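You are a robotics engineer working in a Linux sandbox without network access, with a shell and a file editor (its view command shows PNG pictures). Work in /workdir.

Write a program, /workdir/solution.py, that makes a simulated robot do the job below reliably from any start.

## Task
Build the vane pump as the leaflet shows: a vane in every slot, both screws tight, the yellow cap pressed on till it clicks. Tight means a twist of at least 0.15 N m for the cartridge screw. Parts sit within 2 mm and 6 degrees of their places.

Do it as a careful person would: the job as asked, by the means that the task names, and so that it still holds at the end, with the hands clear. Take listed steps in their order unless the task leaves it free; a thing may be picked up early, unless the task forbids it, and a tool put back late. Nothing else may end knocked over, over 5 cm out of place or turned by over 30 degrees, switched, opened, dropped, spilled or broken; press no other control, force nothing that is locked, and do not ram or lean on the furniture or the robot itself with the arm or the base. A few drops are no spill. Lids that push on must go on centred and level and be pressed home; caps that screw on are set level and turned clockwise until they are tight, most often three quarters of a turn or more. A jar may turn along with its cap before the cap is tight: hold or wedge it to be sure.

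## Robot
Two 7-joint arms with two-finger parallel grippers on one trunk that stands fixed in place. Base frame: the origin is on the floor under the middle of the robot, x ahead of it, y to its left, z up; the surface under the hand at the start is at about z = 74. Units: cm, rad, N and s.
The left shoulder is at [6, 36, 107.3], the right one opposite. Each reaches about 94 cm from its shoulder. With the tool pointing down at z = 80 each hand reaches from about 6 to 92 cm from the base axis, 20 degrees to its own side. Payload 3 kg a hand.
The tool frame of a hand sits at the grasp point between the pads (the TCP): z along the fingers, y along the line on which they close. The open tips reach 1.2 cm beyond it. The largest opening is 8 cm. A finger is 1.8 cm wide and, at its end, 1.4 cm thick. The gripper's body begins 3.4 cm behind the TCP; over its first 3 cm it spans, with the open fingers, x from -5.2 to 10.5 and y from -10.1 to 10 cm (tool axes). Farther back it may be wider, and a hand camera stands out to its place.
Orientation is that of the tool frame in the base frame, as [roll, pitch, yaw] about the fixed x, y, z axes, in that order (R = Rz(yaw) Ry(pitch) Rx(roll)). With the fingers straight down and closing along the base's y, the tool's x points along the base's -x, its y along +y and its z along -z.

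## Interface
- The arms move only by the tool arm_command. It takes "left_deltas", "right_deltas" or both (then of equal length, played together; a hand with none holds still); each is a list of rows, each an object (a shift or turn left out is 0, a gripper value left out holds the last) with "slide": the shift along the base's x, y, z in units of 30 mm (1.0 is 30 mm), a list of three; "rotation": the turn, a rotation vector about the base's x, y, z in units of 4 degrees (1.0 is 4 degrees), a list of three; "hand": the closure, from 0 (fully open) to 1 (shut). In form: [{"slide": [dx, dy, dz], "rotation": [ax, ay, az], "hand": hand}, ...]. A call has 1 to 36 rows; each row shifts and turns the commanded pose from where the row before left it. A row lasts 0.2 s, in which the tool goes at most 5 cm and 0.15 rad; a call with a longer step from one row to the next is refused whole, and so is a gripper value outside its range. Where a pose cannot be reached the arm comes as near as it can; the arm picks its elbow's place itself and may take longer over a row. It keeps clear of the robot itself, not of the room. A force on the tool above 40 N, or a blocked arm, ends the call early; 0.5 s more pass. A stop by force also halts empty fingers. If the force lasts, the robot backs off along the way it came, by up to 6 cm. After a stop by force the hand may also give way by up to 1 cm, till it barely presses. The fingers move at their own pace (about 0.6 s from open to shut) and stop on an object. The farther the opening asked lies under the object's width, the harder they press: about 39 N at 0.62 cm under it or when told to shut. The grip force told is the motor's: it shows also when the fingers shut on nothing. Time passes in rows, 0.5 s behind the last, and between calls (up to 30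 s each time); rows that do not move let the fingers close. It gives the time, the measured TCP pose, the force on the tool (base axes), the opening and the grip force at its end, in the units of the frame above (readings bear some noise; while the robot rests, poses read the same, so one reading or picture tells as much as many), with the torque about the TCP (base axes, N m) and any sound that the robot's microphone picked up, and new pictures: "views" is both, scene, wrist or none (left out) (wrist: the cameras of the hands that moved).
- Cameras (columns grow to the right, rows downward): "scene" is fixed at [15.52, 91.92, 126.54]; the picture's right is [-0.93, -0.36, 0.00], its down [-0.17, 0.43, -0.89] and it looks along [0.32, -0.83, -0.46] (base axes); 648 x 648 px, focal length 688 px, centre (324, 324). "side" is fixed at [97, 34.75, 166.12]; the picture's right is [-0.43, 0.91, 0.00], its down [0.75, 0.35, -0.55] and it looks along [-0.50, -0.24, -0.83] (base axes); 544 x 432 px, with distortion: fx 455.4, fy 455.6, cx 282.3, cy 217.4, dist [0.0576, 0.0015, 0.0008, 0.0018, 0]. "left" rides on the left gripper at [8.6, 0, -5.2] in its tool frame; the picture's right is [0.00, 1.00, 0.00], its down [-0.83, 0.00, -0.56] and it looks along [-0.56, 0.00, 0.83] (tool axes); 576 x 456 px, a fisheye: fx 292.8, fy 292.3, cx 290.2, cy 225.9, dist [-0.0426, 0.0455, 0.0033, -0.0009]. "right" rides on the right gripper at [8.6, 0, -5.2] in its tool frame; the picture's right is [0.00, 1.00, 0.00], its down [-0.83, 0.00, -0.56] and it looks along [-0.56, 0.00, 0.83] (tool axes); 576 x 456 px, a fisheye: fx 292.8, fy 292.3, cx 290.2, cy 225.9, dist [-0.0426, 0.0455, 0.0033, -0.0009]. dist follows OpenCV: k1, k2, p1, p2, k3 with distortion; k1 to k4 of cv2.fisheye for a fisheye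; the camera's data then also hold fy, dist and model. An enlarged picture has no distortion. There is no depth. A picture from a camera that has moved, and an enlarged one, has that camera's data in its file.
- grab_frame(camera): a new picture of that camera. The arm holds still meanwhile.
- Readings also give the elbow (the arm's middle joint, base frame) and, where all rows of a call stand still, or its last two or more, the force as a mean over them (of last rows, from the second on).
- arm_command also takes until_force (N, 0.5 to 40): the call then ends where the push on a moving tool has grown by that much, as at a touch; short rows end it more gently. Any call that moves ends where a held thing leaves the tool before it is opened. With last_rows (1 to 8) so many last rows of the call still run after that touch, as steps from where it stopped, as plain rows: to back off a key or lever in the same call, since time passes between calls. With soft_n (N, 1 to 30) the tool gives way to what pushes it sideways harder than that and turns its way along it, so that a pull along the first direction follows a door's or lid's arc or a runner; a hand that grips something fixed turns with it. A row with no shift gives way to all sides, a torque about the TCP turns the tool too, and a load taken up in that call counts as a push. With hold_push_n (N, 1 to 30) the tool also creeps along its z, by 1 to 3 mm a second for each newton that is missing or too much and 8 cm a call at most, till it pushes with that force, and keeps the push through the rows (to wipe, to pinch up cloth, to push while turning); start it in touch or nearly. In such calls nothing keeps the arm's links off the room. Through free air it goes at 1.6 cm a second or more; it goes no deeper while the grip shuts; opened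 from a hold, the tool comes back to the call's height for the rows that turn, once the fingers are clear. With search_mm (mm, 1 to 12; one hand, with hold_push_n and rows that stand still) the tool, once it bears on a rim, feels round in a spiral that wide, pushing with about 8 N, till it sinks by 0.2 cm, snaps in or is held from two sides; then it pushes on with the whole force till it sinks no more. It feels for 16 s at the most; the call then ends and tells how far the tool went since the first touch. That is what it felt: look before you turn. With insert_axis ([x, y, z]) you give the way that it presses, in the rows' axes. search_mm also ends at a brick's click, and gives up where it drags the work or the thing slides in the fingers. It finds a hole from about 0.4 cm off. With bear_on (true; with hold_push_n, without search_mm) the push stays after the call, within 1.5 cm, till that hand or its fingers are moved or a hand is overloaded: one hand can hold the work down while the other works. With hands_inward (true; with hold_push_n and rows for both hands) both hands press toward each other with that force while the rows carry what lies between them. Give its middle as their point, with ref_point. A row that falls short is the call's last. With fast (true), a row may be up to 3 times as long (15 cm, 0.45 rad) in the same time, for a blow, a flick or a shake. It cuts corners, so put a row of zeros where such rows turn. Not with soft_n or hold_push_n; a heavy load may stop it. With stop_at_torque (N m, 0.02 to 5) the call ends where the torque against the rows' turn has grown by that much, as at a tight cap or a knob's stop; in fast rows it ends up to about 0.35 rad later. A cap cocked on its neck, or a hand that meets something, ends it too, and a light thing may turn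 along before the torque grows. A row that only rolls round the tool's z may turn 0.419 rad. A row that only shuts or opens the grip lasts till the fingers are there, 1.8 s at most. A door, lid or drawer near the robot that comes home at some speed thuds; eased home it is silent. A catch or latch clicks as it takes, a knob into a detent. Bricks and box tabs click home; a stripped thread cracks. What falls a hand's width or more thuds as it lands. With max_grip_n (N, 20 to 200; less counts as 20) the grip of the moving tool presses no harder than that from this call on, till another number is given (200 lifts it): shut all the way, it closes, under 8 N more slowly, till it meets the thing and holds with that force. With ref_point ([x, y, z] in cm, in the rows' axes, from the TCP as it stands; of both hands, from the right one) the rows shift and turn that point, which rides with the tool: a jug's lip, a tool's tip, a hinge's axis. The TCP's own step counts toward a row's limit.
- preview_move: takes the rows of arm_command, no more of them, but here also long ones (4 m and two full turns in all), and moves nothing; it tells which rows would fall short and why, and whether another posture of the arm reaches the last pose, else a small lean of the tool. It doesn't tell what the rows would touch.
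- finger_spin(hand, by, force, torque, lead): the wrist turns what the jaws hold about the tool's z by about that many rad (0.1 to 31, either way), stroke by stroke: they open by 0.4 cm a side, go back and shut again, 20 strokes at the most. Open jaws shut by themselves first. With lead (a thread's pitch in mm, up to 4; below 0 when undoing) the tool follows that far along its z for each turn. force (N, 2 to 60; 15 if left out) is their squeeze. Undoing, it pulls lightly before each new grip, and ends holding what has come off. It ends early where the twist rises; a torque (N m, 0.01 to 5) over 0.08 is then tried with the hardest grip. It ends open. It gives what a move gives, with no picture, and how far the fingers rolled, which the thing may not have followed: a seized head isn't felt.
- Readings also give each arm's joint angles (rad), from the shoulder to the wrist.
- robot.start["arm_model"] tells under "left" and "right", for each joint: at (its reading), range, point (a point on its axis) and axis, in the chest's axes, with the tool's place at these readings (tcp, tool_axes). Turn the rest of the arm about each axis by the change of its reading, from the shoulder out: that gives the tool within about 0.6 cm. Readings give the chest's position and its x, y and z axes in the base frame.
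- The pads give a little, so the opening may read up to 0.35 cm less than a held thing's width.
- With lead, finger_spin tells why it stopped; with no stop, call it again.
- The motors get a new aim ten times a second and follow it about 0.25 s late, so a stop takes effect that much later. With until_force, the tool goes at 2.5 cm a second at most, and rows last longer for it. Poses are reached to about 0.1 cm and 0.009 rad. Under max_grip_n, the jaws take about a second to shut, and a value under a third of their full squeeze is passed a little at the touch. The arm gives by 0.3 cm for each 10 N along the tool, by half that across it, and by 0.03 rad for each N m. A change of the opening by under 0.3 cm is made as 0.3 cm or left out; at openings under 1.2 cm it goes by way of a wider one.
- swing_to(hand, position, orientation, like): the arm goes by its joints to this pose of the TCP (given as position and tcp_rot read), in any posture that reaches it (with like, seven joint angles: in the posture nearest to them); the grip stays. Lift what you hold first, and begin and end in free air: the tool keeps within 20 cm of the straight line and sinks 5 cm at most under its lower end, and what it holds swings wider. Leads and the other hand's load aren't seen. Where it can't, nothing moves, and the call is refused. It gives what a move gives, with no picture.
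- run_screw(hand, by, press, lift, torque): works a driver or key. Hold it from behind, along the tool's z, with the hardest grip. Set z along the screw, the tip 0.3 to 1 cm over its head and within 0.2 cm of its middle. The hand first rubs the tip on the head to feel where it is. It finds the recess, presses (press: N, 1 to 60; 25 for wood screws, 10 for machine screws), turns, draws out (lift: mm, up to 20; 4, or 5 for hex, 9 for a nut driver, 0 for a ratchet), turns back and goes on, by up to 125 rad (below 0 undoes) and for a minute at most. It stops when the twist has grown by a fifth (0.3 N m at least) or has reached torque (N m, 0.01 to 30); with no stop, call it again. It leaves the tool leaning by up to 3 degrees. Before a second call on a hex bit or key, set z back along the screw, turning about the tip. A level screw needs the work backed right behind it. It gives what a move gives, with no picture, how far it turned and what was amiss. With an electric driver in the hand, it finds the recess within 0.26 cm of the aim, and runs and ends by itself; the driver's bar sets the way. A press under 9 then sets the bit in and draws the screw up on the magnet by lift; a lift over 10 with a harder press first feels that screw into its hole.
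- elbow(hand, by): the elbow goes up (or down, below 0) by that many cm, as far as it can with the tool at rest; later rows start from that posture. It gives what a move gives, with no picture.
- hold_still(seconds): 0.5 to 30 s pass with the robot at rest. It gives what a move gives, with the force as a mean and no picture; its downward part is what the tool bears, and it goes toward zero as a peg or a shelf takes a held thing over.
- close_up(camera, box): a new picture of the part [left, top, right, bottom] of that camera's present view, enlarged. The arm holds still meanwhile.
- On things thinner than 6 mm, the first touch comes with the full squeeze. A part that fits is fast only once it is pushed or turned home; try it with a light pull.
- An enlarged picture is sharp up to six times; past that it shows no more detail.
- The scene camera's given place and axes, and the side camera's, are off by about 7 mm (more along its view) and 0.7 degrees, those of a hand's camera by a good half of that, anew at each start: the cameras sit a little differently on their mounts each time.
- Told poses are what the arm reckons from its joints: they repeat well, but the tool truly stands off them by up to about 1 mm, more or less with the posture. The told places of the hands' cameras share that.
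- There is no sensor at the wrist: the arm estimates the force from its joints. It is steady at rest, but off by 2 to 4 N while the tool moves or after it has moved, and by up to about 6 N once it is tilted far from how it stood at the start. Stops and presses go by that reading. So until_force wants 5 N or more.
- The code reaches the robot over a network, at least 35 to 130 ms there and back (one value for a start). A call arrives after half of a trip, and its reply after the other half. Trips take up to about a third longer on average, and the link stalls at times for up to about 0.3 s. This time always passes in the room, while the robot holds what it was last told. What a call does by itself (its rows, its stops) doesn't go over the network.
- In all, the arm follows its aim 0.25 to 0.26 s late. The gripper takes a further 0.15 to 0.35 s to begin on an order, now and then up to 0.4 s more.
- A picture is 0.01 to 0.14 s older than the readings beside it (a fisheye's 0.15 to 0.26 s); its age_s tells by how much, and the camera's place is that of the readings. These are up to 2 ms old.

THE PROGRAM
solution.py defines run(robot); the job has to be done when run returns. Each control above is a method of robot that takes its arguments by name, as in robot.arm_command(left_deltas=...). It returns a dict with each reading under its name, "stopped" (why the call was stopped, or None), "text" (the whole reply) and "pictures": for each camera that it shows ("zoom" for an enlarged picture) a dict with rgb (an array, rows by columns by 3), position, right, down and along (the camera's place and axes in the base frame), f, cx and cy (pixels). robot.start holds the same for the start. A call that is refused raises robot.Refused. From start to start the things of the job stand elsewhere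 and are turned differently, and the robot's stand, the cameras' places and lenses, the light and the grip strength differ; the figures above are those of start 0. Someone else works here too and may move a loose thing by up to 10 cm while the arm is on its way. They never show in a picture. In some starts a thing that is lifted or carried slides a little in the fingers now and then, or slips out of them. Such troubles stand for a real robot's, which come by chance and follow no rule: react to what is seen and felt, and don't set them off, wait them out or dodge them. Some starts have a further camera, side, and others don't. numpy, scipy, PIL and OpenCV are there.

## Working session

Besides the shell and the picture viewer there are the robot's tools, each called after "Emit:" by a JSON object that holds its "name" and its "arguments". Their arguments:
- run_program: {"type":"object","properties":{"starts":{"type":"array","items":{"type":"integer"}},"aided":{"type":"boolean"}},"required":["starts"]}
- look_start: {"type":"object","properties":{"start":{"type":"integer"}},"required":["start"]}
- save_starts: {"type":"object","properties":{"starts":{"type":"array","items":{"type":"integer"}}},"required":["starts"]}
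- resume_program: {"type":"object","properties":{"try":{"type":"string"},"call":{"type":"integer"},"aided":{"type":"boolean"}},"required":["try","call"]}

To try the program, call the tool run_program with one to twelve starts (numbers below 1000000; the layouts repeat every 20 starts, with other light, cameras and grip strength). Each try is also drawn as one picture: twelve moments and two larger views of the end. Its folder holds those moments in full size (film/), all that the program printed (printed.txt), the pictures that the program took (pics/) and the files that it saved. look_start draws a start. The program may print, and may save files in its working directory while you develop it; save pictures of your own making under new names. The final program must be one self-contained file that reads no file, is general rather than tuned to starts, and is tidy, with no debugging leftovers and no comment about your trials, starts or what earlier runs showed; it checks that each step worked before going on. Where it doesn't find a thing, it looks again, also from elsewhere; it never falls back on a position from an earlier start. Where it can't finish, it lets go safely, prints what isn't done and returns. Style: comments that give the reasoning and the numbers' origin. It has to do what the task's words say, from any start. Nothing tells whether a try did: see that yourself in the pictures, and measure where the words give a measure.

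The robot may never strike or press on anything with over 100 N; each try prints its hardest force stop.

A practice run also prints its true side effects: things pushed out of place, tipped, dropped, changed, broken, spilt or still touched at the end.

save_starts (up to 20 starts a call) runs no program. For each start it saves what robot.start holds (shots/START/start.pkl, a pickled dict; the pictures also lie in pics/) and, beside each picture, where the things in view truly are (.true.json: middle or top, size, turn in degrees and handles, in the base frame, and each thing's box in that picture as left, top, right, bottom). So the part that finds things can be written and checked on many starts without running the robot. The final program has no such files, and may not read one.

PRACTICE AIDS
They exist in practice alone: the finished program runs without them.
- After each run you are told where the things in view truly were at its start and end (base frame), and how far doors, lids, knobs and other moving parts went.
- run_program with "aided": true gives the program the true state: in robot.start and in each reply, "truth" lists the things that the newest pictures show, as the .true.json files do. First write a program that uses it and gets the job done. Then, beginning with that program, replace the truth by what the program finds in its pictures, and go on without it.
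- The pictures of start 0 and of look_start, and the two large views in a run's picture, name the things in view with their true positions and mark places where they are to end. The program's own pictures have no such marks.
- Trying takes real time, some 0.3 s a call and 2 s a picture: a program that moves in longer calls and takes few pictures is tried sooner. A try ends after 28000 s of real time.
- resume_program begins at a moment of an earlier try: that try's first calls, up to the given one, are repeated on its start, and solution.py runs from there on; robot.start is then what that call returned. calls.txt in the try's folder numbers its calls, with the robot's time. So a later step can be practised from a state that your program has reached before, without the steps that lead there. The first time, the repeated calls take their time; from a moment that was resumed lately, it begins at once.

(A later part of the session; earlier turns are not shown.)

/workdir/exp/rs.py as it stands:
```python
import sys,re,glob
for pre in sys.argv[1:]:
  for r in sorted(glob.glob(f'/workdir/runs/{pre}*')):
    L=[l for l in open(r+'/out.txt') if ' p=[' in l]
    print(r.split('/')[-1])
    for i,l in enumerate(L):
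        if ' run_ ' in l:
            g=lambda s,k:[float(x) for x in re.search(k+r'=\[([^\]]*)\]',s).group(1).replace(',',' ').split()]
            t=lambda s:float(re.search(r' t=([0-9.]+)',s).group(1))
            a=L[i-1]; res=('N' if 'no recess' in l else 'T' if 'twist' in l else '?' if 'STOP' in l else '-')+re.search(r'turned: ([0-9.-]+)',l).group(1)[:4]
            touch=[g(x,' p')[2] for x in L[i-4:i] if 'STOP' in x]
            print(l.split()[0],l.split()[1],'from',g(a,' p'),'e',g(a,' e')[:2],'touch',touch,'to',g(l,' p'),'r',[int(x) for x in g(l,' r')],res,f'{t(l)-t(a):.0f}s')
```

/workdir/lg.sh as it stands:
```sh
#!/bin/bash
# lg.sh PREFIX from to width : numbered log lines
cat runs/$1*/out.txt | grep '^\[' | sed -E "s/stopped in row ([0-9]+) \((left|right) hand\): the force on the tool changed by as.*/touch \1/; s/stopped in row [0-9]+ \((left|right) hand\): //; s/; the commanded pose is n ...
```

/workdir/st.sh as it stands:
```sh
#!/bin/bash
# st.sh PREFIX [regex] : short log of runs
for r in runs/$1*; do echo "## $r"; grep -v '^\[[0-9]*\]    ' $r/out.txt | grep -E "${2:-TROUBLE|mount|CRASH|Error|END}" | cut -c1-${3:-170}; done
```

```bash
cd /workdir; cat src/80_job.py
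```

```text
# ---------------------------------------------------------------- the job

# before, after: how the pump looks before and after the part is put in
# top:   what then shows of the part
# entry: how high over its seat the part first meets something that fits it closely
# free:  the highest that it may be let go, to drop the rest of the way in its guide
Step = namedtuple("Step", "before after top entry free")
STEPS = {
    "pin": Step(BODY, BODY, PIN_IN_HOLE, 1.1, 0.0),
    "ring": Step(BODY, PUMP_WITH_RING, RING, 2.7, 0.0),
    "rotor": Step(PUMP_WITH_RING, PUMP_WITH_ROTOR, ROTOR, 2.2, 1.6),
    "vane": Step(PUMP_WITH_ROTOR, PUMP_WITH_ROTOR, None, THICK, 1.5),
    "plate": Step(PUMP_WITH_RING, PUMP_WITH_PLATE, PLATE, 0.5, 0.0),
    "bush": Step(PUMP_WITH_PLATE, PUMP_WITH_PLATE, BUSH_TOP, 1.75, 1.0),
    "screw": Step(PUMP_CLOSED, PUMP_CLOSED, SCREW_HEAD, 3.2, 1.2),
    "cap": Step(PUMP_CLOSED, PUMP_CLOSED, CAP, 1.0, 0.0),
}
VANE_RADIUS = 2.1                 # of a vane's middle; at 2.04 it lies against the root of its slot
TRIES = 10                        # for each step


def shows_vane(view, pump, seat):
    """Whether a vane stands in this slot. Its top is the same steel as the ring's and as bright, glare
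    or none; an empty slot has under 0.6 of that tone. A slot behind the shaft can't be judged."""
    top = Shape([placed(line((-0.4, 0, THICK), (0.45, 0, THICK), 12), seat)], SHAFT).seen(view, pump)[:, :3]
    if len(top) < 12:
        return False
    vane, ring = (np.median(view.sample(view.tone, pump.out(points)[None]))
                  for points in (top, arc(3.9, FACE + THICK, 18)[:, :3]))
    poses = [refine(view, VANE_IN_RACK, pump * seat * Pose([out, 0, 0]), [0.15, 0.06, 0, 0, 0, 0.05], (pump * seat).R)
             for out in (0, 0.25)]
    return vane > 0.8 * ring and max(agreement(view, VANE_IN_RACK, pose) for pose in poses) > GOOD


class Job(Handler):

    def __init__(self, robot):
        super().__init__(robot)
        # One screw's pull can ease the other, so each is gone over a second time.
        self.to_tighten = list(SCREW_ANGLES) * 2

    def part(self, name):
        """Of this name, one that has gone astray, else the one nearest to the pump."""
        if not any(part.name == name for part in self.parts):
            self.parts.append(Part(name, standing(at_height(self.pump.p, TABLE))))
        return min((part for part in self.parts if part.name == name),
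                   key=lambda part: (part.racked, apart(part.pose.p, self.pump.p)))

    # -------- looking at the pump

    def see_pump(self, arm, shape):
        """Measure the pump from where the hand is. Returns the picture and the pump's pose in it."""
        top = np.median(shape.edges[0][:, 2]) * UP
        view = arm.look(self.pump.out(top), 4.2 if shape is PUMP_WITH_ROTOR else 5.6)
        pose, merit = locate(view, shape, self.pump, 1.0, 0.1, 0.15)
        if merit < GOOD:
            return view, None
        self.pump = standing(at_height(pose.out(top), TABLE), pose.yaw)
        return view, pose

    def aim_at_pump(self, arm, shape):
        if self.see_pump(arm, shape)[1] is None:
            self.find_body(shape)
            raise Trouble("the pump wasn't where it had been")

    def is_seated(self, arm, name, seat):
        """Whether the part shows in its seat, from one side or, failing that, from another."""
        step = STEPS[name]
        for yaw in (arm.yaw(arm.aim), arm.azimuth(self.pump.p) - 0.8 * arm.sign, arm.azimuth(self.pump.p) + 0.8):
            tool = Pose(at_height(self.pump.p - 1.5 * heading(yaw), TABLE + 13.5), tool_axes(yaw))
            if not arm.reaches(tool) or room_for(self.posts(), tool, 8) < 0:
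                continue
            self.travel(arm, tool)
            view, pump = self.see_pump(arm, step.after)
            if pump is None or abs(pump.p[2] - TABLE) > 0.3 or pump.lean > 0.05:
                continue
            if name == "vane":
                if shows_vane(view, pump, seat):
                    return True
            else:
                # A loose screw leans and stands as high as its thread has met the hole's.
                play = 0.2 if name == "screw" else 0
                pose = refine(view, step.top, pump * seat, [play / 2, play / 2, play, 0, 0, 0]) if play else pump * seat
                rise, merit = height_of(view, step.top, pose, np.arange(-0.3, 0.65, 0.05))
                if merit > 0.5 and rise < 0.18:
                    return True
        return False

    # -------- putting parts in

    def insert(self, seat):
        """Lower the load into its seat (given in the pump's frame) and let it go."""
        arm, part, _, width = self.load
        step = STEPS[part.name]
        for _ in range(3):
            tool = self.pump * seat * self.load.held.inverse()
            over = Pose(tool.p, tool_axes(arm.yaw(tool))).raised(TABLE + 10.5 - (self.pump * seat).p[2])
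            # Held back from the pump, a wide part doesn't hide it.
            back = Pose(over.p - over.R[:, 0] * (5 if part.size() > 2 else 1), over.R)
            self.travel(arm, back if arm.reaches(back) and room_for(self.posts(), back, width) > 0 else over)
            self.aim_at_pump(arm, step.before)
            self.check_hold()
            tool, posts = self.pump * seat * self.load.held.inverse(), self.posts()
            lift = next((lift for lift in np.arange(0, step.free + 0.41, 0.1)
                         if room_for(posts, tool.raised(lift), let_go_at(width)) > 0), step.free)
            self.travel(arm, Pose(at_height(tool.p, over.p[2]), tool.R))
            if self.lower(tool, step.entry, lift):
                if part.name == "vane":           # back against the root of the slot
                    arm.move(Pose(arm.aim.p - 0.08 * self.pump.R @ (seat.p * [1, 1, 0]) / VANE_RADIUS, arm.aim.R))
                return self.let_go()
            if arm.read("opening") < 0.1:
                break
            arm.move(arm.aim.raised(4), step=1.0)
        raise Trouble(f"the {part.name} didn't go in")

    def press(self, arm, point, force):
        """Push down on a point with the shut finger tips."""
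        tool = Pose(point + TIP * UP, tool_axes(arm.yaw(arm.aim)))
        self.travel(arm, tool.raised(4), opening=0)
        arm.set_jaws(0)
        arm.move(tool.raised(-1.5), step=0.25, until_force=force)
        arm.move(tool.raised(4), step=1.5)

    def fit(self, name, seat):
        part = self.part(name)
        arm = self.nearer_arm(self.pump.p)
        # After a mishap at the pump it may have dropped into its seat.
        there = not part.known and apart(part.middle(), self.pump.out(seat.p)) < 1.5
        if not (there and self.is_seated(arm, name, seat)) or name == "cap":
            turns = (0, PI) if part.kind.shape.period else ROUND_ABOUT
            goal = self.fetch(part, [self.pump * seat * standing((0, 0, 0), yaw) for yaw in turns], STEPS[name].free)
            arm = self.load.arm
            arm.heard = ""
            self.insert(self.pump.inverse() * goal)
            part.pose = self.pump * seat
            for force in (30, 38) if name == "cap" else ():
                if "snap" not in arm.heard or force == 30:
                    self.press(arm, part.pose.out(CAP_TALL * UP), force)
            if not self.is_seated(arm, name, seat):
                raise Trouble(f"the {name} doesn't show in its seat")
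        self.parts.remove(part)
        self.fitted.append((name, seat))

    # -------- the screws

    def drive(self, degrees):
        """Turn one screw with the key till it is down on the plate and tight."""
        arm, head = self.load.arm, polar(BOLT_CIRCLE, degrees, DECK + HEAD)
        R = tool_axes(arm.azimuth(self.pump.out(head)) + 0.5)
        for _ in range(12):
            self.travel(arm, Pose(self.pump.out(head) - R @ self.load.held.p, R).raised(3))
            self.aim_at_pump(arm, PUMP_CLOSED)
            self.check_hold()
            tip = self.load.held.p
            if np.hypot(*tip[:2]) > 0.4:          # run_screw makes up for a lean of 3 degrees, 0.5 cm at the tip
                raise Trouble("the key has swung in the fingers")
            tool = Pose(self.pump.out(head) - R @ tip, R)
            # The tip lands on the head or in its socket, which is 0.5 cm deep, whatever the screw's height.
            arm.move(tool.raised(1.5), step=1.0)
            if arm.move(tool.raised(-1.1), step=0.25, until_force=TOUCH - 2):
                raise Trouble("the key finds no screw")
            start = Pose(at_height(tool.p, arm.aim.p[2] + 0.85), R)
            arm.move(start)
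            arm.settle(start, 0.04, tip)
            reply = arm.call("run_screw", hand=arm.side, by=60, press=10, lift=5, torque=0.4)
            arm.aim = arm.pose()
            tight, down = "twist" in (reply["stopped"] or ""), arm.aim.p[2] < tool.p[2] - 0.2
            if not arm.move(arm.aim.raised(2), step=1.0) or arm.read("opening") < 0.1:
                raise Trouble("the key didn't come out of the screw")
            if tight and down:
                return
        raise Trouble("the screw doesn't get tight")

    def tighten(self):
        key = self.part("key")
        if self.to_tighten:
            self.fetch(key, [standing(self.pump.out((DECK + HEAD) * UP), yaw) for yaw in ROUND_ABOUT])
        while self.to_tighten:
            self.drive(self.to_tighten[0])
            self.to_tighten.pop(0)
        # The key goes back into its holder, turned as it was.
        home = [self.holder * standing((0, 0, 0), yaw) for yaw in (0, 0.2, -0.2)]
        for _ in range(4):
            if self.load and self.plan_with_load(home):
                self.set_down(self.plan_with_load(home))
            self.free_hands()
            self.find(key)
            if key.racked and apart(key.pose.p, self.holder.p) < 1.2:
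                return
            self.fetch(key, home)
        raise Trouble("the key isn't back in its holder")

    # -------- all of it

    def steps(self):
        """The leaflet's steps, in its order: (what, method, arguments)."""
        seats = [("pin", standing(polar(BOLT_CIRCLE, a, FACE - 1.1))) for a in PIN_ANGLES]
        seats += [(name, standing(FACE * UP)) for name in ("ring", "rotor")]
        seats += [("vane", standing(polar(VANE_RADIUS, a, FACE), np.radians(a))) for a in range(0, 360, 36)]
        seats += [("plate", standing((FACE + THICK) * UP)), ("bush", standing((FACE + 2 * THICK - 1.75) * UP))]
        seats += [("screw", standing(polar(BOLT_CIRCLE, a, FACE - 0.2))) for a in SCREW_ANGLES]
        steps = [("finding the parts", self.prepare, ())] + [(seat[0], self.fit, seat) for seat in seats]
        return steps + [("tightening", self.tighten, ()), ("cap", self.fit, ("cap", standing(7.5 * UP)))]

    def persist(self, method, arguments):
        """Do a step, and after each mishap clear the hands and begin it again. Returns whether it got done."""
        for _ in range(TRIES):
            try:
                self.free_hands()
                method(*arguments)
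                return True
            except Trouble as trouble:
                print(f"once more: {trouble}")
        return False

    def finish(self):
        self.persist(lambda: None, ())
        for arm in self.arms:
            self.park(arm)
```

```bash
cd /workdir; cat src/78_handle.py
```

```text
# ---------------------------------------------------------------- taking things and setting them down

TOUCH = 8                         # N; the arm's force reading is off by up to 4 N in a move

# Where to tap round a hole that takes a tip from 0.22 cm off: along the hand's heading and across.
TAPS = [(0, 0), (0.27, 0), (-0.27, 0), (0.13, 0.25), (-0.13, -0.25), (0.13, -0.25), (-0.13, 0.25), (0.5, 0), (-0.5, 0)]

Pick = namedtuple("Pick", "cost arm part grip held")
Plan = namedtuple("Plan", "cost pick goal")


def effort(arm, tool):
    """A cost for a pose of the hand: low in the middle of the arm's ranges, infinite beyond them."""
    if not (tool.lean > PI - 0.9 and arm.reaches(tool) and arm.reaches(tool.raised(9))):
        return np.inf
    azimuth, stretch = arm.azimuth(tool.p), arm.stretch(tool)
    misses = sum(apart(tool.p, pose.p) < 6 and np.trace(tool.R.T @ pose.R) > 2.7 for pose in arm.missed)
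    return (0.3 * abs(arm.yaw(tool) - azimuth) + 0.15 * max(stretch - 58, 0, 26 - stretch)
            + 2 * max(-arm.sign * azimuth - 0.8, 0) + 4 * misses)


def tightness(posts, tool, opening, slack=0.0):
    room = room_for(posts, tool, opening)
    return np.inf if room < -slack else 4 * max(0.6 - room, 0)


def hover(tool):
    """From here the camera sees what the hand is to take, past the fingers."""
    return Pose(tool.p + 6.5 * UP - 4 * tool.R[:, 2] * [1, 1, 0], tool.R)


class Handler(Finder):

    # -------- choosing

    def picks(self, part, posts, slack=0.0, askew=0.0):
        """The ways in which a hand can get at the part. With slack, they may seem that much too tight.
        With askew, the jaws come at that angle to it and turn it as they shut."""
        picks, taken = [], part.turned(askew) if askew else part
        for grip in taken.grips():
            if askew:
                x, y, _ = grip.tool.into(part.pose.out(part.outline())).T
                grip = grip._replace(opening=min(2 * abs(y).max() + 0.6, 8), cost=grip.cost + 3 * abs(askew))
                if abs(x).min() > 0.9 and x.min() * x.max() > 0:
                    continue
            efforts = [effort(arm, grip.tool) if arm.reaches(hover(grip.tool)) else np.inf for arm in self.arms]
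            tight = tightness(posts, grip.tool, grip.opening, slack) if min(efforts) < np.inf else np.inf
            if tight == np.inf or room_for(posts, hover(grip.tool), grip.opening) < 0:
                continue
            for arm, cost in zip(self.arms, efforts):
                for side, tool in part.failed:
                    alike = apart(tool.p, grip.tool.p) < 0.5 and abs(tool.R[:, 1] @ grip.tool.R[:, 1]) > 0.9
                    cost += 0.5 * (side == arm.side) + 2.5 * alike
                if cost < np.inf:
                    picks.append(Pick(cost + tight + grip.cost, arm, part, grip, grip.tool.inverse() * taken.pose))
        return picks

    def plan(self, picks, goals, posts, free=0.0):
        """The easiest pick and goal such that the part gets to the goal, or to `free` above it; or None."""
        options = [Plan(pick.cost + effort(pick.arm, goal * pick.held.inverse()), pick, goal)
                   for pick in picks for goal in goals]
        best = None
        for cost, pick, goal in sorted(options, key=lambda option: option.cost):
            if cost >= (best.cost if best else np.inf):
                break
            cost += tightness(posts, (goal * pick.held.inverse()).raised(free), let_go_at(pick.grip.width))
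            if cost < (best.cost if best else np.inf):
                best = Plan(cost, pick, goal)
        return best

    def perches(self, part, R, posts):
        """Poses in which the part can be left in orientation R, turned any way: the best places first."""
        rest = part.resting(R)
        size = Part(part.name, rest).size()
        if part.name == "key" and rest.lean < 0.4:
            places = [socket.p for socket in self.sockets("key")]
            rest = Pose(R=R)
        else:
            # Open ground, well in from the bench's edges, near the pump, in reach of both arms.
            room = cv2.distanceTransform(self.area.astype(np.uint8), cv2.DIST_L2, 3)[::12, ::12] * CELL
            places, room = MAP[::12, ::12][room > size + 2], room[room > size + 2]
            gaps = np.hypot(places[:, :1] - posts[:, 0], places[:, 1:2] - posts[:, 1]) - posts[:, 2]
            free = (gaps + 4 * (posts[:, 3] < TABLE + 3)).min(axis=1)       # the palm passes over low things
            merit = (np.minimum(np.minimum(free, room + 5), 12)
                     - 0.12 * np.linalg.norm(places - self.pump.p, axis=1) - 0.3 * np.maximum(42 - places[:, 0], 0)
                     - 0.3 * np.maximum(np.hypot(places[:, 0] - 6, abs(places[:, 1]) + 36) - 72, 0))
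            clear = gaps.min(axis=1) > size + 1
            places = places[clear][np.argsort(-merit[clear])[:60]]
        return [[standing(place, yaw) * rest for yaw in np.arange(0, 2 * PI, PI / 4)] for place in places]

    def ways_up(self, part, posts):
        """(picks, orientation) for each way of turning a fallen part toward upright on the bench."""
        likes = [Part(part.name, pose, known="exactly", failed=part.failed) for pose in part.likenesses()]
        for rank in (0, 1):
            for like in likes:
                R = like.stood_up()[rank]
                goal = standing(TABLE * UP) * like.resting(R).raised(RACKED["key"][1] * (part.name == "key"))
                picks = [pick for pick in self.picks(like, posts)
                         if room_for(posts[:0], goal * pick.held.inverse(), 0) > 0
                         and (goal * pick.held.inverse()).lean > PI - 0.9]
                if picks:
                    yield picks, R

    def cost_from(self, part, goals, posts, free):
        """The cost of the next move of a part that has been left in this pose."""
        if part.ready:
            part.pose = standing(part.pose.p, part.pose.yaw) if part.upright else part.pose
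            plan = self.plan(self.picks(part, posts), goals[::len(goals) // 8 or 1], posts, free)
            return plan.cost if plan else np.inf
        return min((pick.cost for picks, _ in self.ways_up(part, posts) for pick in picks), default=np.inf)

    def ways_out(self, part, posts):
        """(picks, orientation) for moving a part on the bench, from the most useful way to the last resort."""
        if part.known == "exactly" and not part.ready:
            yield from self.ways_up(part, posts)
        yield self.picks(part, posts), part.pose.R
        for slack in (0, 0.5):
            angles = (0, 0.3, -0.3, 0.6, -0.6) if part.name in ACROSS and not part.racked else (0,)
            yield [pick for askew in angles for pick in self.picks(part, posts, slack, askew)], part.pose.R

    def plan_relay(self, part, goals, free):
        """A pick and a place to leave the part that bring it nearer to a goal: stood up if it has fallen
        over, else as it is, where it is easier to get at or where the other hand can take it."""
        posts = self.posts(without=part)
        unsure = part.known == "roughly" or part.pose.lean > 2.6
        for picks, R in self.ways_out(part, posts):
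            found = []
            for poses in self.perches(part, R, posts) if picks else ():
                plans = sorted(filter(None, (self.plan(picks, [pose], posts) for pose in poses)), key=lambda plan: plan.cost)
                for plan in plans[:1 if part.upright and not part.shape.period else None]:
                    cost = 0 if unsure else self.cost_from(Part(part.name, plan.goal, known="exactly"), goals, posts, free)
                    found += [plan._replace(cost=plan.cost + cost)] * int(cost < np.inf)
                if len(found) > 5:
                    break
            if found:
                return min(found, key=lambda plan: plan.cost)
        part.known = None
        part.failed.append((None, Pose(part.middle())))
        raise Trouble(f"no hand gets at the {part.name}")

    # -------- taking

    def take(self, pick):
        """Grip the part and lift it."""
        arm, part, grip = pick.arm, pick.part, pick.grip
        rough, opening, tool = part.known == "roughly", grip.opening, grip.tool
        part.known = None
        part.failed.append((arm.side, grip.tool))
        self.travel(arm, hover(grip.tool), opening)
        if not rough:
            pose, merit = locate(arm.look(part.middle(), part.size() + 1), part.shape, part.pose, 0.8, 0.1)
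            if merit < GOOD:
                raise Trouble(f"the {part.name} isn't where it was seen")
            tool = pose * part.pose.inverse() * tool
        part.pose = tool * pick.held
        arm.move(tool.raised(3.5))
        # What is thin and lies flat is reached only with the tips right down, so they feel for the floor.
        feel = rough or tool.out(hand_points(opening)[0])[:, 2].min() < part.bottom() + 0.12
        above = tool.raised(0.5 * feel)
        if arm.move(above, step=0.5, until_force=TOUCH):
            arm.settle(above, 0.06)
            if feel and not arm.move(tool.raised(-0.7), step=0.15, until_force=TOUCH - 2):
                part.pose = part.pose.raised(arm.pose().p[2] + 0.06 - tool.p[2])
        elif not rough and arm.aim.p[2] > above.p[2] + 0.25:
            raise Trouble(f"the fingers met something at the {part.name}")
        if feel:
            arm.move(arm.aim.raised(0.07))
        held = arm.pose().inverse() * part.pose
        held.p[1] = pick.held.p[1]                # shutting pushes it to the middle
        width = arm.set_jaws(0)
        sure = opening < grip.width + 1.21
        fits = abs(width - grip.width) < 0.25 if sure else 0.15 < width < opening - 0.3
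        if fits and part.upright and not rough and part.size() > 2:
            # Had someone moved a large part meanwhile, the jaws could read the same on it.
            view = arm.look(part.middle(), part.size() + 1)
            fits = height_of(view, part.shape, arm.pose() * held, np.arange(-0.2, 0.25, 0.1))[1] > 0.33
        if not fits:
            arm.set_jaws(opening)
            raise Trouble(f"the jaws didn't close on the {part.name} as they should")
        self.parts.remove(part)
        self.load = Load(arm, part, held, width)
        if not arm.move(arm.aim.raised(4), step=1.0, until_force=25):
            if arm.set_jaws(0) > 0.1:             # fast to the bench, whatever it is
                self.let_go()
            raise Trouble(f"the {part.name} didn't come up")
        part.failed.clear()
        part.racked = False

    def measure_hold(self):
        """Look at the part in the fingers and allow for how it has slid in them. Returns whether it shows."""
        arm, part, held, _ = self.load
        part.pose = arm.pose() * held
        view = arm.look(part.middle(), part.size() + 1.2)
        if part.name == "key":
            # Side forces on its tip swing it between the pads. It is large enough to show by how much.
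            poses = [refine(view, part.shape, part.pose.raised(rise), [0.2, 0.05, 0.2, 0.005, 0.02, 0.005],
                            view.tool.R, (0.2, 0.14, 0.08, 0.04)) for rise in (0, -0.3, -0.6, 0.3)]
            merit, pose = max(((agreement(view, part.shape, pose), pose) for pose in poses), key=lambda fit: fit[0])
        else:
            rise, merit = height_of(view, part.shape, part.pose, np.arange(-0.9, 0.85, 0.05))
            pose = part.pose.raised(rise if abs(rise) > 0.17 else 0)
        if merit > GOOD:
            self.load = self.load._replace(held=view.tool.inverse() * pose)
        return merit > GOOD

    def check_hold(self):
        if self.load.arm.read("opening") < 0.1:
            raise Trouble(f"the {self.load.part.name} has slipped out")
        if not self.measure_hold():
            raise Trouble(f"the {self.load.part.name} has shifted in the fingers")

    def fetch(self, part, goals, free=0.0):
        """Take the part so that it can go to one of the goals, and return that goal."""
        for _ in range(6):
            if not part.known:
                self.find(part)
            posts = self.posts(without=part)
            plan = part.ready and self.plan(self.picks(part, posts), goals, posts, free)
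            _, pick, goal = plan or self.plan_relay(part, goals, free)
            part.pose = pick.part.pose
            self.take(pick._replace(part=part))
            if plan:
                return goal
            self.set_down(goal)
        raise Trouble(f"the {part.name} can't be brought into a good grip")

    # -------- setting down

    def let_go(self):
        """Open the jaws and draw the hand back. The part has to be looked at before it is taken again."""
        arm, part, held, width = self.load
        part.pose, part.known = arm.pose() * held, None
        arm.set_jaws(let_go_at(width))
        self.parts.append(part)
        self.load = None
        back = Pose(arm.aim.p - 3 * arm.aim.R[:, 2], arm.aim.R)
        arm.move(back, back.raised(3), step=1.5)

    def lower(self, tool, entry, lift):
        """Lower the load into something that fits it closely from `entry` over the tool's pose on,
        and down to `lift` over it. Returns whether it went in."""
        arm, part, held, _ = self.load

        def caught(height):
            return arm.read("opening") > 0.1 and arm.pose().p[2] > tool.p[2] + height + 0.25

        # A screw would swing in the fingers rather than slide along, so it is tapped round the hole.
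        for ahead, aside in TAPS if part.name == "screw" else TAPS[:1]:
            shift = about_z(arm.yaw(tool)) @ [ahead, aside, 0]
            start = Pose(tool.p + shift, tool.R).raised(entry + 0.4)
            if ahead:
                arm.move(Pose(at_height(arm.aim.p, start.p[2]), start.R))
            if not arm.move(start, step=0.5, until_force=TOUCH):
                return False
            arm.settle(start, point=held.p)
            end = start.raised(lift - entry - 0.4 - 0.15 * (lift == 0))
            if not arm.move(end, step=0.25, until_force=TOUCH) and not self.readings["stopped"]:
                arm.missed.append(end)
                return False
            if not caught(entry - 0.6):
                break
        # A firm push gets it past the chamfers; failing that, the hand feels round for the hole.
        if caught(lift):
            arm.move(end, step=0.25, until_force=2 * TOUCH)
        if caught(lift):
            arm.move(Pose(at_height(end.p, arm.aim.p[2] + 0.2), end.R))
            arm.play([{}] * 3, hold_push_n=10, search_mm=4, insert_axis=[0, 0, -1])
            arm.aim = arm.pose()
        return arm.read("opening") > 0.1 and not caught(lift)

    def set_down(self, goal):
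        arm, part, held, _ = self.load
        tool = goal * held.inverse()
        part.racked = part.name == "key" and goal.lean < 0.4
        if part.racked:
            entry = (HOLDER_TOP if apart(goal.p, self.holder.p) < 1 else PIN_RACK_TOP) - RACKED["key"][1]
            self.travel(arm, tool.raised(entry + 2))
            self.measure_hold()
            tool = goal * self.load.held.inverse()
            if not self.lower(tool, entry, 0) and arm.pose().p[2] > tool.p[2] + entry - 1.0:
                raise Trouble("the key doesn't go into the hole")
        else:
            self.travel(arm, tool.raised(4))
            # A narrow part topples from the least drop, so it is lowered till it touches.
            if arm.move(tool.raised(0.4), step=0.5, until_force=TOUCH):
                arm.move(tool.raised(-1.5), step=0.15, until_force=TOUCH - 2)
            if goal.lean > 0.4:                   # the tips may be on the bench, where they can't open
                arm.move(arm.aim.raised(0.1))
        self.let_go()

    def plan_with_load(self, goals):
        arm, part, held, width = self.load
        plan = self.plan([Pick(0, arm, part, Grip(None, width, None, 0), held)], goals, self.posts(), 0.1)
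        return plan and plan.goal

    def free_hands(self):
        """After a mishap: note a part that has slipped out, or put down one that is still held."""
        if self.load and self.load.arm.set_jaws(0) < 0.1:
            arm, part, held, _ = self.load
            part.pose, part.racked, part.known = standing(at_height((arm.pose() * held).p, TABLE)) * part.rests()[0], False, None
            self.parts.append(part)
            self.load = None
        for arm in self.arms:
            if arm.aim.p[2] < TABLE + 12:
                arm.move(arm.aim.raised(6), step=1.5)
        if self.load:
            arm, part, held, _ = self.load
            rests = [Pose()] * (part.name == "key") + part.rests()
            for rest in rests:
                for poses in self.perches(part, rest.R, self.posts()):
                    goal = self.plan_with_load(poses)
                    if goal:
                        return self.set_down(goal)
            raise Trouble(f"there is no place to put the {part.name}")
```

```bash
cd /workdir; ./st.sh 033_start38 '===|TROUBLE|take|set_down|found|key hold' 135 | tail -50; python3 exp/rs.py 033 | tail -62 | cut -c1-140 | grep -E "start|N0|T0.0 "
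```

```text
[696]  key hold True [0.06 0.01 9.46] -0.001
[706]  key hold True [0.09 0.03 9.45] -0.003
[715]  key hold True [0.14 0.03 9.44] -0.005
[725]  key hold True [0.17 0.03 9.45] -0.006
[738]  key hold True [0.21 0.04 9.45] -0.009
[750]  key hold True [0.26 0.   9.46] -0.013
[763]  key hold True [0.34 0.01 9.44] -0.021
[770]  set_down [ 58.03 -43.96  74.6 ] y101.6 l0.0 tilt -0.02
[771] TROUBLE stopped in row 15 (right hand): the held thing left the tool; the commanded pose is now the measured one
[784]  found key exactly  [ 52.62 -30.41  74.33] y-0.4 l86.7
[784]  take key exactly right cost 0.5 yaw -1.58 tilt 0.00 w 0.60
[793]  set_down [ 44.6  -22.31  74.33] y134.6 l86.7 tilt 0.00
[805]  found key exactly  [ 44.7  -22.27  74.33] y134.8 l86.7
[805]  take key exactly right cost 0.9 yaw 0.78 tilt 0.75 w 0.60
[814]  set_down [ 58.03 -43.96  74.6 ] y134.8 l0.0 tilt -0.76
[817]  key hold True [ 2.76 -0.02  4.71] -0.756
[818] TROUBLE the key doesn't go into the hole
[820]  set_down [ 58.03 -43.96  74.6 ] y135.0 l0.0 tilt -0.76
[823]  key hold True [ 2.71 -0.03  4.73] -0.753
[824] TROUBLE the key doesn't go into the hole
[826]  set_down [ 58.03 -43.96  74.6 ] y135.0 l0.0 tilt -0.75
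[829]  key hold False [ 2.71 -0.03  4.73] -0.753
[830] TROUBLE the key doesn't go into the hole
[832]  set_down [ 58.03 -43.96  74.6 ] y135.0 l0.0 tilt -0.75
[835]  key hold True [ 2.64 -0.03  4.77] -0.747
[836] TROUBLE the key doesn't go into the hole
[838]  set_down [ 58.03 -43.96  74.6 ] y135.0 l0.0 tilt -0.75
[841]  key hold True [ 2.6  -0.03  4.8 ] -0.744
[842] TROUBLE the key doesn't go into the hole
[844]  set_down [ 58.03 -43.96  74.6 ] y135.0 l0.0 tilt -0.74
[847]  key hold True [ 2.55 -0.02  4.83] -0.739
[848] TROUBLE the key doesn't go into the hole
[850]  set_down [ 58.03 -43.96  74.6 ] y135.0 l0.0 tilt -0.74
[853]  key hold True [ 2.53 -0.03  4.85] -0.735
[854] TROUBLE the key doesn't go into the hole
[856]  set_down [ 58.03 -43.96  74.6 ] y135.0 l0.0 tilt -0.73
[859]  key hold False [ 2.53 -0.03  4.85] -0.735
[913]  found key exactly  [ 74.29 -40.67  74.33] y-72.2 l86.7
[913]  take key exactly right cost 0.1 yaw 0.31 tilt 0.00 w 0.60
[923]  set_down [ 59.56 -13.26  74.33] y-72.2 l86.7 tilt -0.00
[935]  found key exactly  [ 59.47 -13.1   74.33] y-71.3 l86.7
[935]  take key exactly left cost 1.6 yaw -2.81 tilt 0.75 w 0.60
[947]  set_down [ 47.01 -32.78  74.6 ] y18.7 l0.0 tilt -0.76
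[950]  key hold True [ 3.35 -0.    4.83] -0.773
[959] TROUBLE the key doesn't go into the hole
[961]  set_down [ 47.04 -41.58  74.6 ] y45.0 l0.0 tilt -0.77
[964]  key hold True [ 3.53 -0.04  4.95] -0.745
[1017]  found key roughly  [ 45.42 -47.97  74.33] y138.9 l86.7
[1017] TROUBLE no hand gets at the key
[1017] === END sim 1915.6 real 3336
[715] r from [44.06, 13.51, 92.21] e [0.01, 0.03] touch [] to [43.96, 13.74, 91.51] r [-11, 1, -113] N0.0 63s
033_start41
033_start42
[800] r from [53.31, 3.77, 91.33] e [0.01, -0.03] touch [90.54] to [53.29, 3.86, 90.16] r [-14, -1, -196] T0.0 18s
033_start43
033_start44
033_start45
```

```bash
cd /workdir; ./lg.sh 033_start38 766 826 190 90
```

```text
[766] r n1 t=1525.4 p=[58.2 0.23 91.52] e=[ 0. -0.13 -0.04] r=[ 2 -5 3] F=[2.4, 0.0, -1.4] o=1.56
[767] r n1 t=1526.2 p=[58.23 0.48 91.58] e=[0.03 0.12 0.02] r=[-9 3 4] F=[1.7, -0.8, -1.8] o=1.56
[768] r n1 t=1527.0 p=[58.24 0.39 91.55] e=[ 0.04 0.03 -0.01] r=[0 4 5] F=[1.7, -0.3, -0.6] o=1.56
[769] r run_ n0 {'hand': 'right', 'by': 60, 'press': 10, 'lift': 5, 'torque': 0.4} t=1546.7 p=[57.96 0.03 90.37] e=[-0.24 -0.33 -1.19] r=[ 38 -32 -513] F=[3.5, -0.3, -0.2] o=1.56 STOP the tw
[770] r n2 t=1547.7 p=[57.97 0.06 92.39] e=[0.01 0.03 0.02] r=[-1 2 0] F=[1.6, -0.5, -2.3] o=1.56
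[770] set_down [ 58.03 -43.96 74.6 ] y101.6 l0.0 tilt -0.02
[771] r n18 t=1551.0 p=[ 59.91 -39.23 94.01] e=[1.87 4.87 4.96] r=[ -2 -7 245] F=[1.0, 1.8, 1.2] o=0.0 STOP the held thing left the tool
[771] TROUBLE the held thing left the tool
[772] r n1 t=1551.7 p=[ 59.9 -39.23 94. ] e=[-0.01 0. -0.01] r=[0 0 0] F=[1.3, 0.9, -0.3] o=0.0 >>['heard: thud']
[773] r n11 t=1554.5 p=[ 65.63 -39.44 84.36] e=[ 0.05 -0.01 0.01] r=[-1 4 2] F=[0.7, 0.0, 0.4] o=0.0
[775] locate#775 KEY [ 49.06 -40.37 74.33] y89.7 l86.7 d=[-10.86 7.73 0. ] q=0.38
[775] guess#775 key racked=False mid=[ 58.04 -40.41 74.86] lean=87 q=0.38 cover=0.21
[775] strays#775 [(52.3, -38.5)]
[776] r n4 t=1558.4 p=[ 65.57 -39.42 92.57] e=[-0.01 0.01 0.08] r=[-1 2 0] F=[0.9, 0.8, -0.6] o=0.0
[778] strays#778 [(52.4, -38.6)]
[779] r n5 t=1561.2 p=[ 58.11 -38.86 84.12] e=[-0.01 0.01 0.13] r=[-1 2 -2] F=[1.3, -0.1, 0.0] o=0.0
[781] locate#781 KEY [ 52.62 -30.41 74.33] y-0.4 l86.7 d=[ 0.18 17.13 0. ] q=0.60
[781] guess#781 key racked=False mid=[ 52.56 -39.39 74.86] lean=87 q=0.60 cover=0.79
[782] r n5 t=1565.3 p=[ 49.19 -39.1 83.73] e=[0.02 0.05 0.07] r=[2 2 3] F=[1.9, 1.6, -0.2] o=0.0
[784] locate#784 KEY [ 52.89 -30.51 74.33] y-3.1 l86.7 d=[ 0.26 -0.1 0. ] q=0.54
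[784] guess#784 key racked=False mid=[ 52.56 -39.39 74.86] lean=87 q=0.54 cover=-0.28
[784] found key exactly [ 52.62 -30.41 74.33] y-0.4 l86.7
[784] take key exactly right cost 0.5 yaw -1.58 tilt 0.00 w 0.60
[785] r n13 t=1570.2 p=[ 52.61 -35.9 81.88] e=[0.02 0. 0.1 ] r=[3 6 0] F=[1.5, 0.7, -0.5] o=1.8
[787] locate#787 KEY [ 52.48 -30.31 74.33] y-0.2 l86.7 d=[-0.15 0.1 0. ] q=0.68
[788] r n1 t=1572.1 p=[ 52.48 -35.77 78.79] e=[0.03 0.03 0.01] r=[3 2 0] F=[1.8, -0.1, 0.3] o=1.8
[789] r n6 {uf8} t=1573.9 p=[ 52.47 -35.78 75.87] e=[0.02 0.02 0.09] r=[3 0 0] F=[2.1, 0.3, 0.3] o=1.8
[790] r n9 {uf6} t=1576.0 p=[ 52.48 -35.75 75.27] e=[0.03 0.05 0.69] r=[3 0 0] F=[1.8, 0.3, 0.4] o=1.8 STOP touch 8
[791] r n1 t=1576.7 p=[ 52.49 -35.76 75.27] e=[ 0.01 -0.01 -0.07] r=[0 0 0] F=[1.9, 0.4, 0.2] o=1.8
[792] r n1 t=1577.9 p=[ 52.49 -35.77 75.31] e=[ 0.01 -0.02 -0.03] r=[0 0 0] F=[1.7, 1.4, 1.0] o=0.55
[793] r n4 {uf25} t=1580.1 p=[ 52.44 -35.79 79.32] e=[-0.04 -0.04 -0.02] r=[0 2 0] F=[1.7, -0.7, -1.0] o=0.55
[793] set_down [ 44.6 -22.31 74.33] y134.6 l86.7 tilt 0.00
[794] r n19 t=1584.4 p=[ 48.41 -18.43 79.2 ] e=[-0.07 0.05 -0.02] r=[ 6 -1 -2] F=[1.2, 0.4, -1.4] o=0.55
[795] r n8 {uf8} t=1586.6 p=[ 48.51 -18.44 75.58] e=[ 0.03 0.04 -0.04] r=[ 7 0 -2] F=[1.4, 0.6, 0.5] o=0.55
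[796] r n13 {uf6} t=1588.2 p=[ 48.51 -18.52 75.27] e=[ 0.03 -0.04 1.55] r=[ 6 -5 -2] F=[0.6, 0.7, -0.2] o=0.55 STOP touch 5
[797] r n1 t=1589.0 p=[ 48.51 -18.49 75.36] e=[ 0. 0.03 -0.01] r=[-10 0 0] F=[1.0, 0.5, -1.6] o=0.55
[798] r n1 t=1590.1 p=[ 48.52 -18.5 75.36] e=[ 0.01 0.02 -0.01] r=[-10 0 0] F=[1.1, 0.5, -1.1] o=1.25
[799] r n5 t=1591.7 p=[ 48.45 -18.52 81.37] e=[-0.05 0.01 0. ] r=[-9 -1 0] F=[1.9, 0.0, -1.3] o=1.25
[800] r n6 t=1593.5 p=[ 56.19 -13.66 84.47] e=[-0.03 0.05 -0.02] r=[-2 5 1] F=[1.2, 0.8, -0.7] o=1.25
[802] locate#802 KEY [ 44.7 -22.27 74.33] y134.8 l86.7 d=[-12.63 0.16 0. ] q=0.70
[802] guess#802 key racked=False mid=[ 51.08 -15.93 74.86] lean=87 q=0.70 cover=0.75
[803] r n5 t=1597.6 p=[ 47.95 -17.31 83.66] e=[-0.02 0.01 0. ] r=[-1 2 0] F=[1.9, 0.9, -0.2] o=1.25
[805] locate#805 KEY [ 44.68 -22.31 74.33] y135.0 l86.7 d=[-0.02 -0.04 0. ] q=0.75
[805] guess#805 key racked=False mid=[ 51.08 -15.93 74.86] lean=87 q=0.75 cover=-0.05
[805] found key exactly [ 44.7 -22.27 74.33] y134.8 l86.7
[805] take key exactly right cost 0.9 yaw 0.78 tilt 0.75 w 0.60
[806] r n8 t=1601.4 p=[ 50.73 -16.22 82.12] e=[-0.06 -0. 0.05] r=[-1 5 -3] F=[0.8, 0.9, 1.1] o=1.85
[808] locate#808 KEY [ 44.68 -22.3 74.33] y135.2 l86.7 d=[-0.02 -0.03 0. ] q=0.60
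[809] r n1 t=1603.4 p=[ 48.76 -18.01 79.14] e=[-0.06 0.14 0.07] r=[-2 4 1] F=[2.2, 0.8, 0.7] o=1.85
[810] r n6 {uf8} t=1605.1 p=[ 48.77 -18.17 76.11] e=[-0.05 -0.02 0.04] r=[-2 4 -1] F=[2.1, -0.4, 1.1] o=1.85
[811] r n9 {uf6} t=1607.1 p=[ 48.75 -18.15 75.53] e=[-0.07 -0. 0.66] r=[-2 4 -1] F=[1.7, 1.0, 1.4] o=1.85 STOP touch 7
[812] r n1 t=1607.8 p=[ 48.77 -18.16 75.65] e=[ 0.02 -0.01 0.05] r=[0 0 0] F=[2.1, 1.0, 1.1] o=1.85
[813] r n1 t=1608.8 p=[ 48.77 -18.16 75.63] e=[ 0.02 -0.01 0.03] r=[0 0 0] F=[2.2, 0.9, 1.0] o=0.58
[814] r n4 {uf25} t=1611.0 p=[ 48.73 -18.16 79.62] e=[-0.02 -0.01 0.02] r=[0 0 2] F=[1.9, 1.3, -1.2] o=0.58
[814] set_down [ 58.03 -43.96 74.6 ] y134.8 l0.0 tilt -0.76
[815] r n14 t=1614.3 p=[ 57.37 -44.64 85.48] e=[ 0.02 0. -0. ] r=[ 0 1 -3] F=[3.0, 0.0, -0.1] o=0.58
[817] key hold True [ 2.76 -0.02 4.71] -0.756
[818] r n5 {uf8} t=1617.4 p=[ 57.19 -44.76 83.5 ] e=[0.04 0.05 0.18] r=[ 1 0 -3] F=[2.7, 2.3, 0.9] o=0.58 STOP touch 5
[818] TROUBLE the key doesn't go into the hole
[819] r n1 t=1618.2 p=[ 57.19 -44.75 83.5 ] e=[0. 0.01 0. ] r=[0 0 0] F=[2.7, 2.3, 1.3] o=0.58
[820] r n4 t=1619.5 p=[ 57.15 -44.75 89.46] e=[-0.04 0.01 -0.04] r=[1 1 0] F=[1.8, 1.5, -1.9] o=0.58
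[820] set_down [ 58.03 -43.96 74.6 ] y135.0 l0.0 tilt -0.76
[821] r n3 t=1620.7 p=[ 57.21 -44.81 84.93] e=[0.06 0.01 0.01] r=[-9 -1 3] F=[2.4, 0.9, -1.4] o=0.58
[823] key hold True [ 2.71 -0.03 4.73] -0.753
[824] r n4 {uf8} t=1623.6 p=[ 57.18 -44.86 83.49] e=[ 0.06 -0.02 0.18] r=[-8 -2 3] F=[2.3, 0.4, -0.4] o=0.58 STOP touch 4
[824] TROUBLE the key doesn't go into the hole
[825] r n1 t=1624.4 p=[ 57.07 -44.87 83.49] e=[-0.11 -0.01 0. ] r=[-1 -1 -1] F=[2.8, 0.9, -0.3] o=0.58
[826] r n4 t=1625.8 p=[ 57.06 -44.84 89.48] e=[-0.12 0.02 -0.01] r=[0 0 0] F=[1.8, 1.6, -1.8] o=0.58
[826] set_down [ 58.03 -43.96 74.6 ] y135.0 l0.0 tilt -0.75
```

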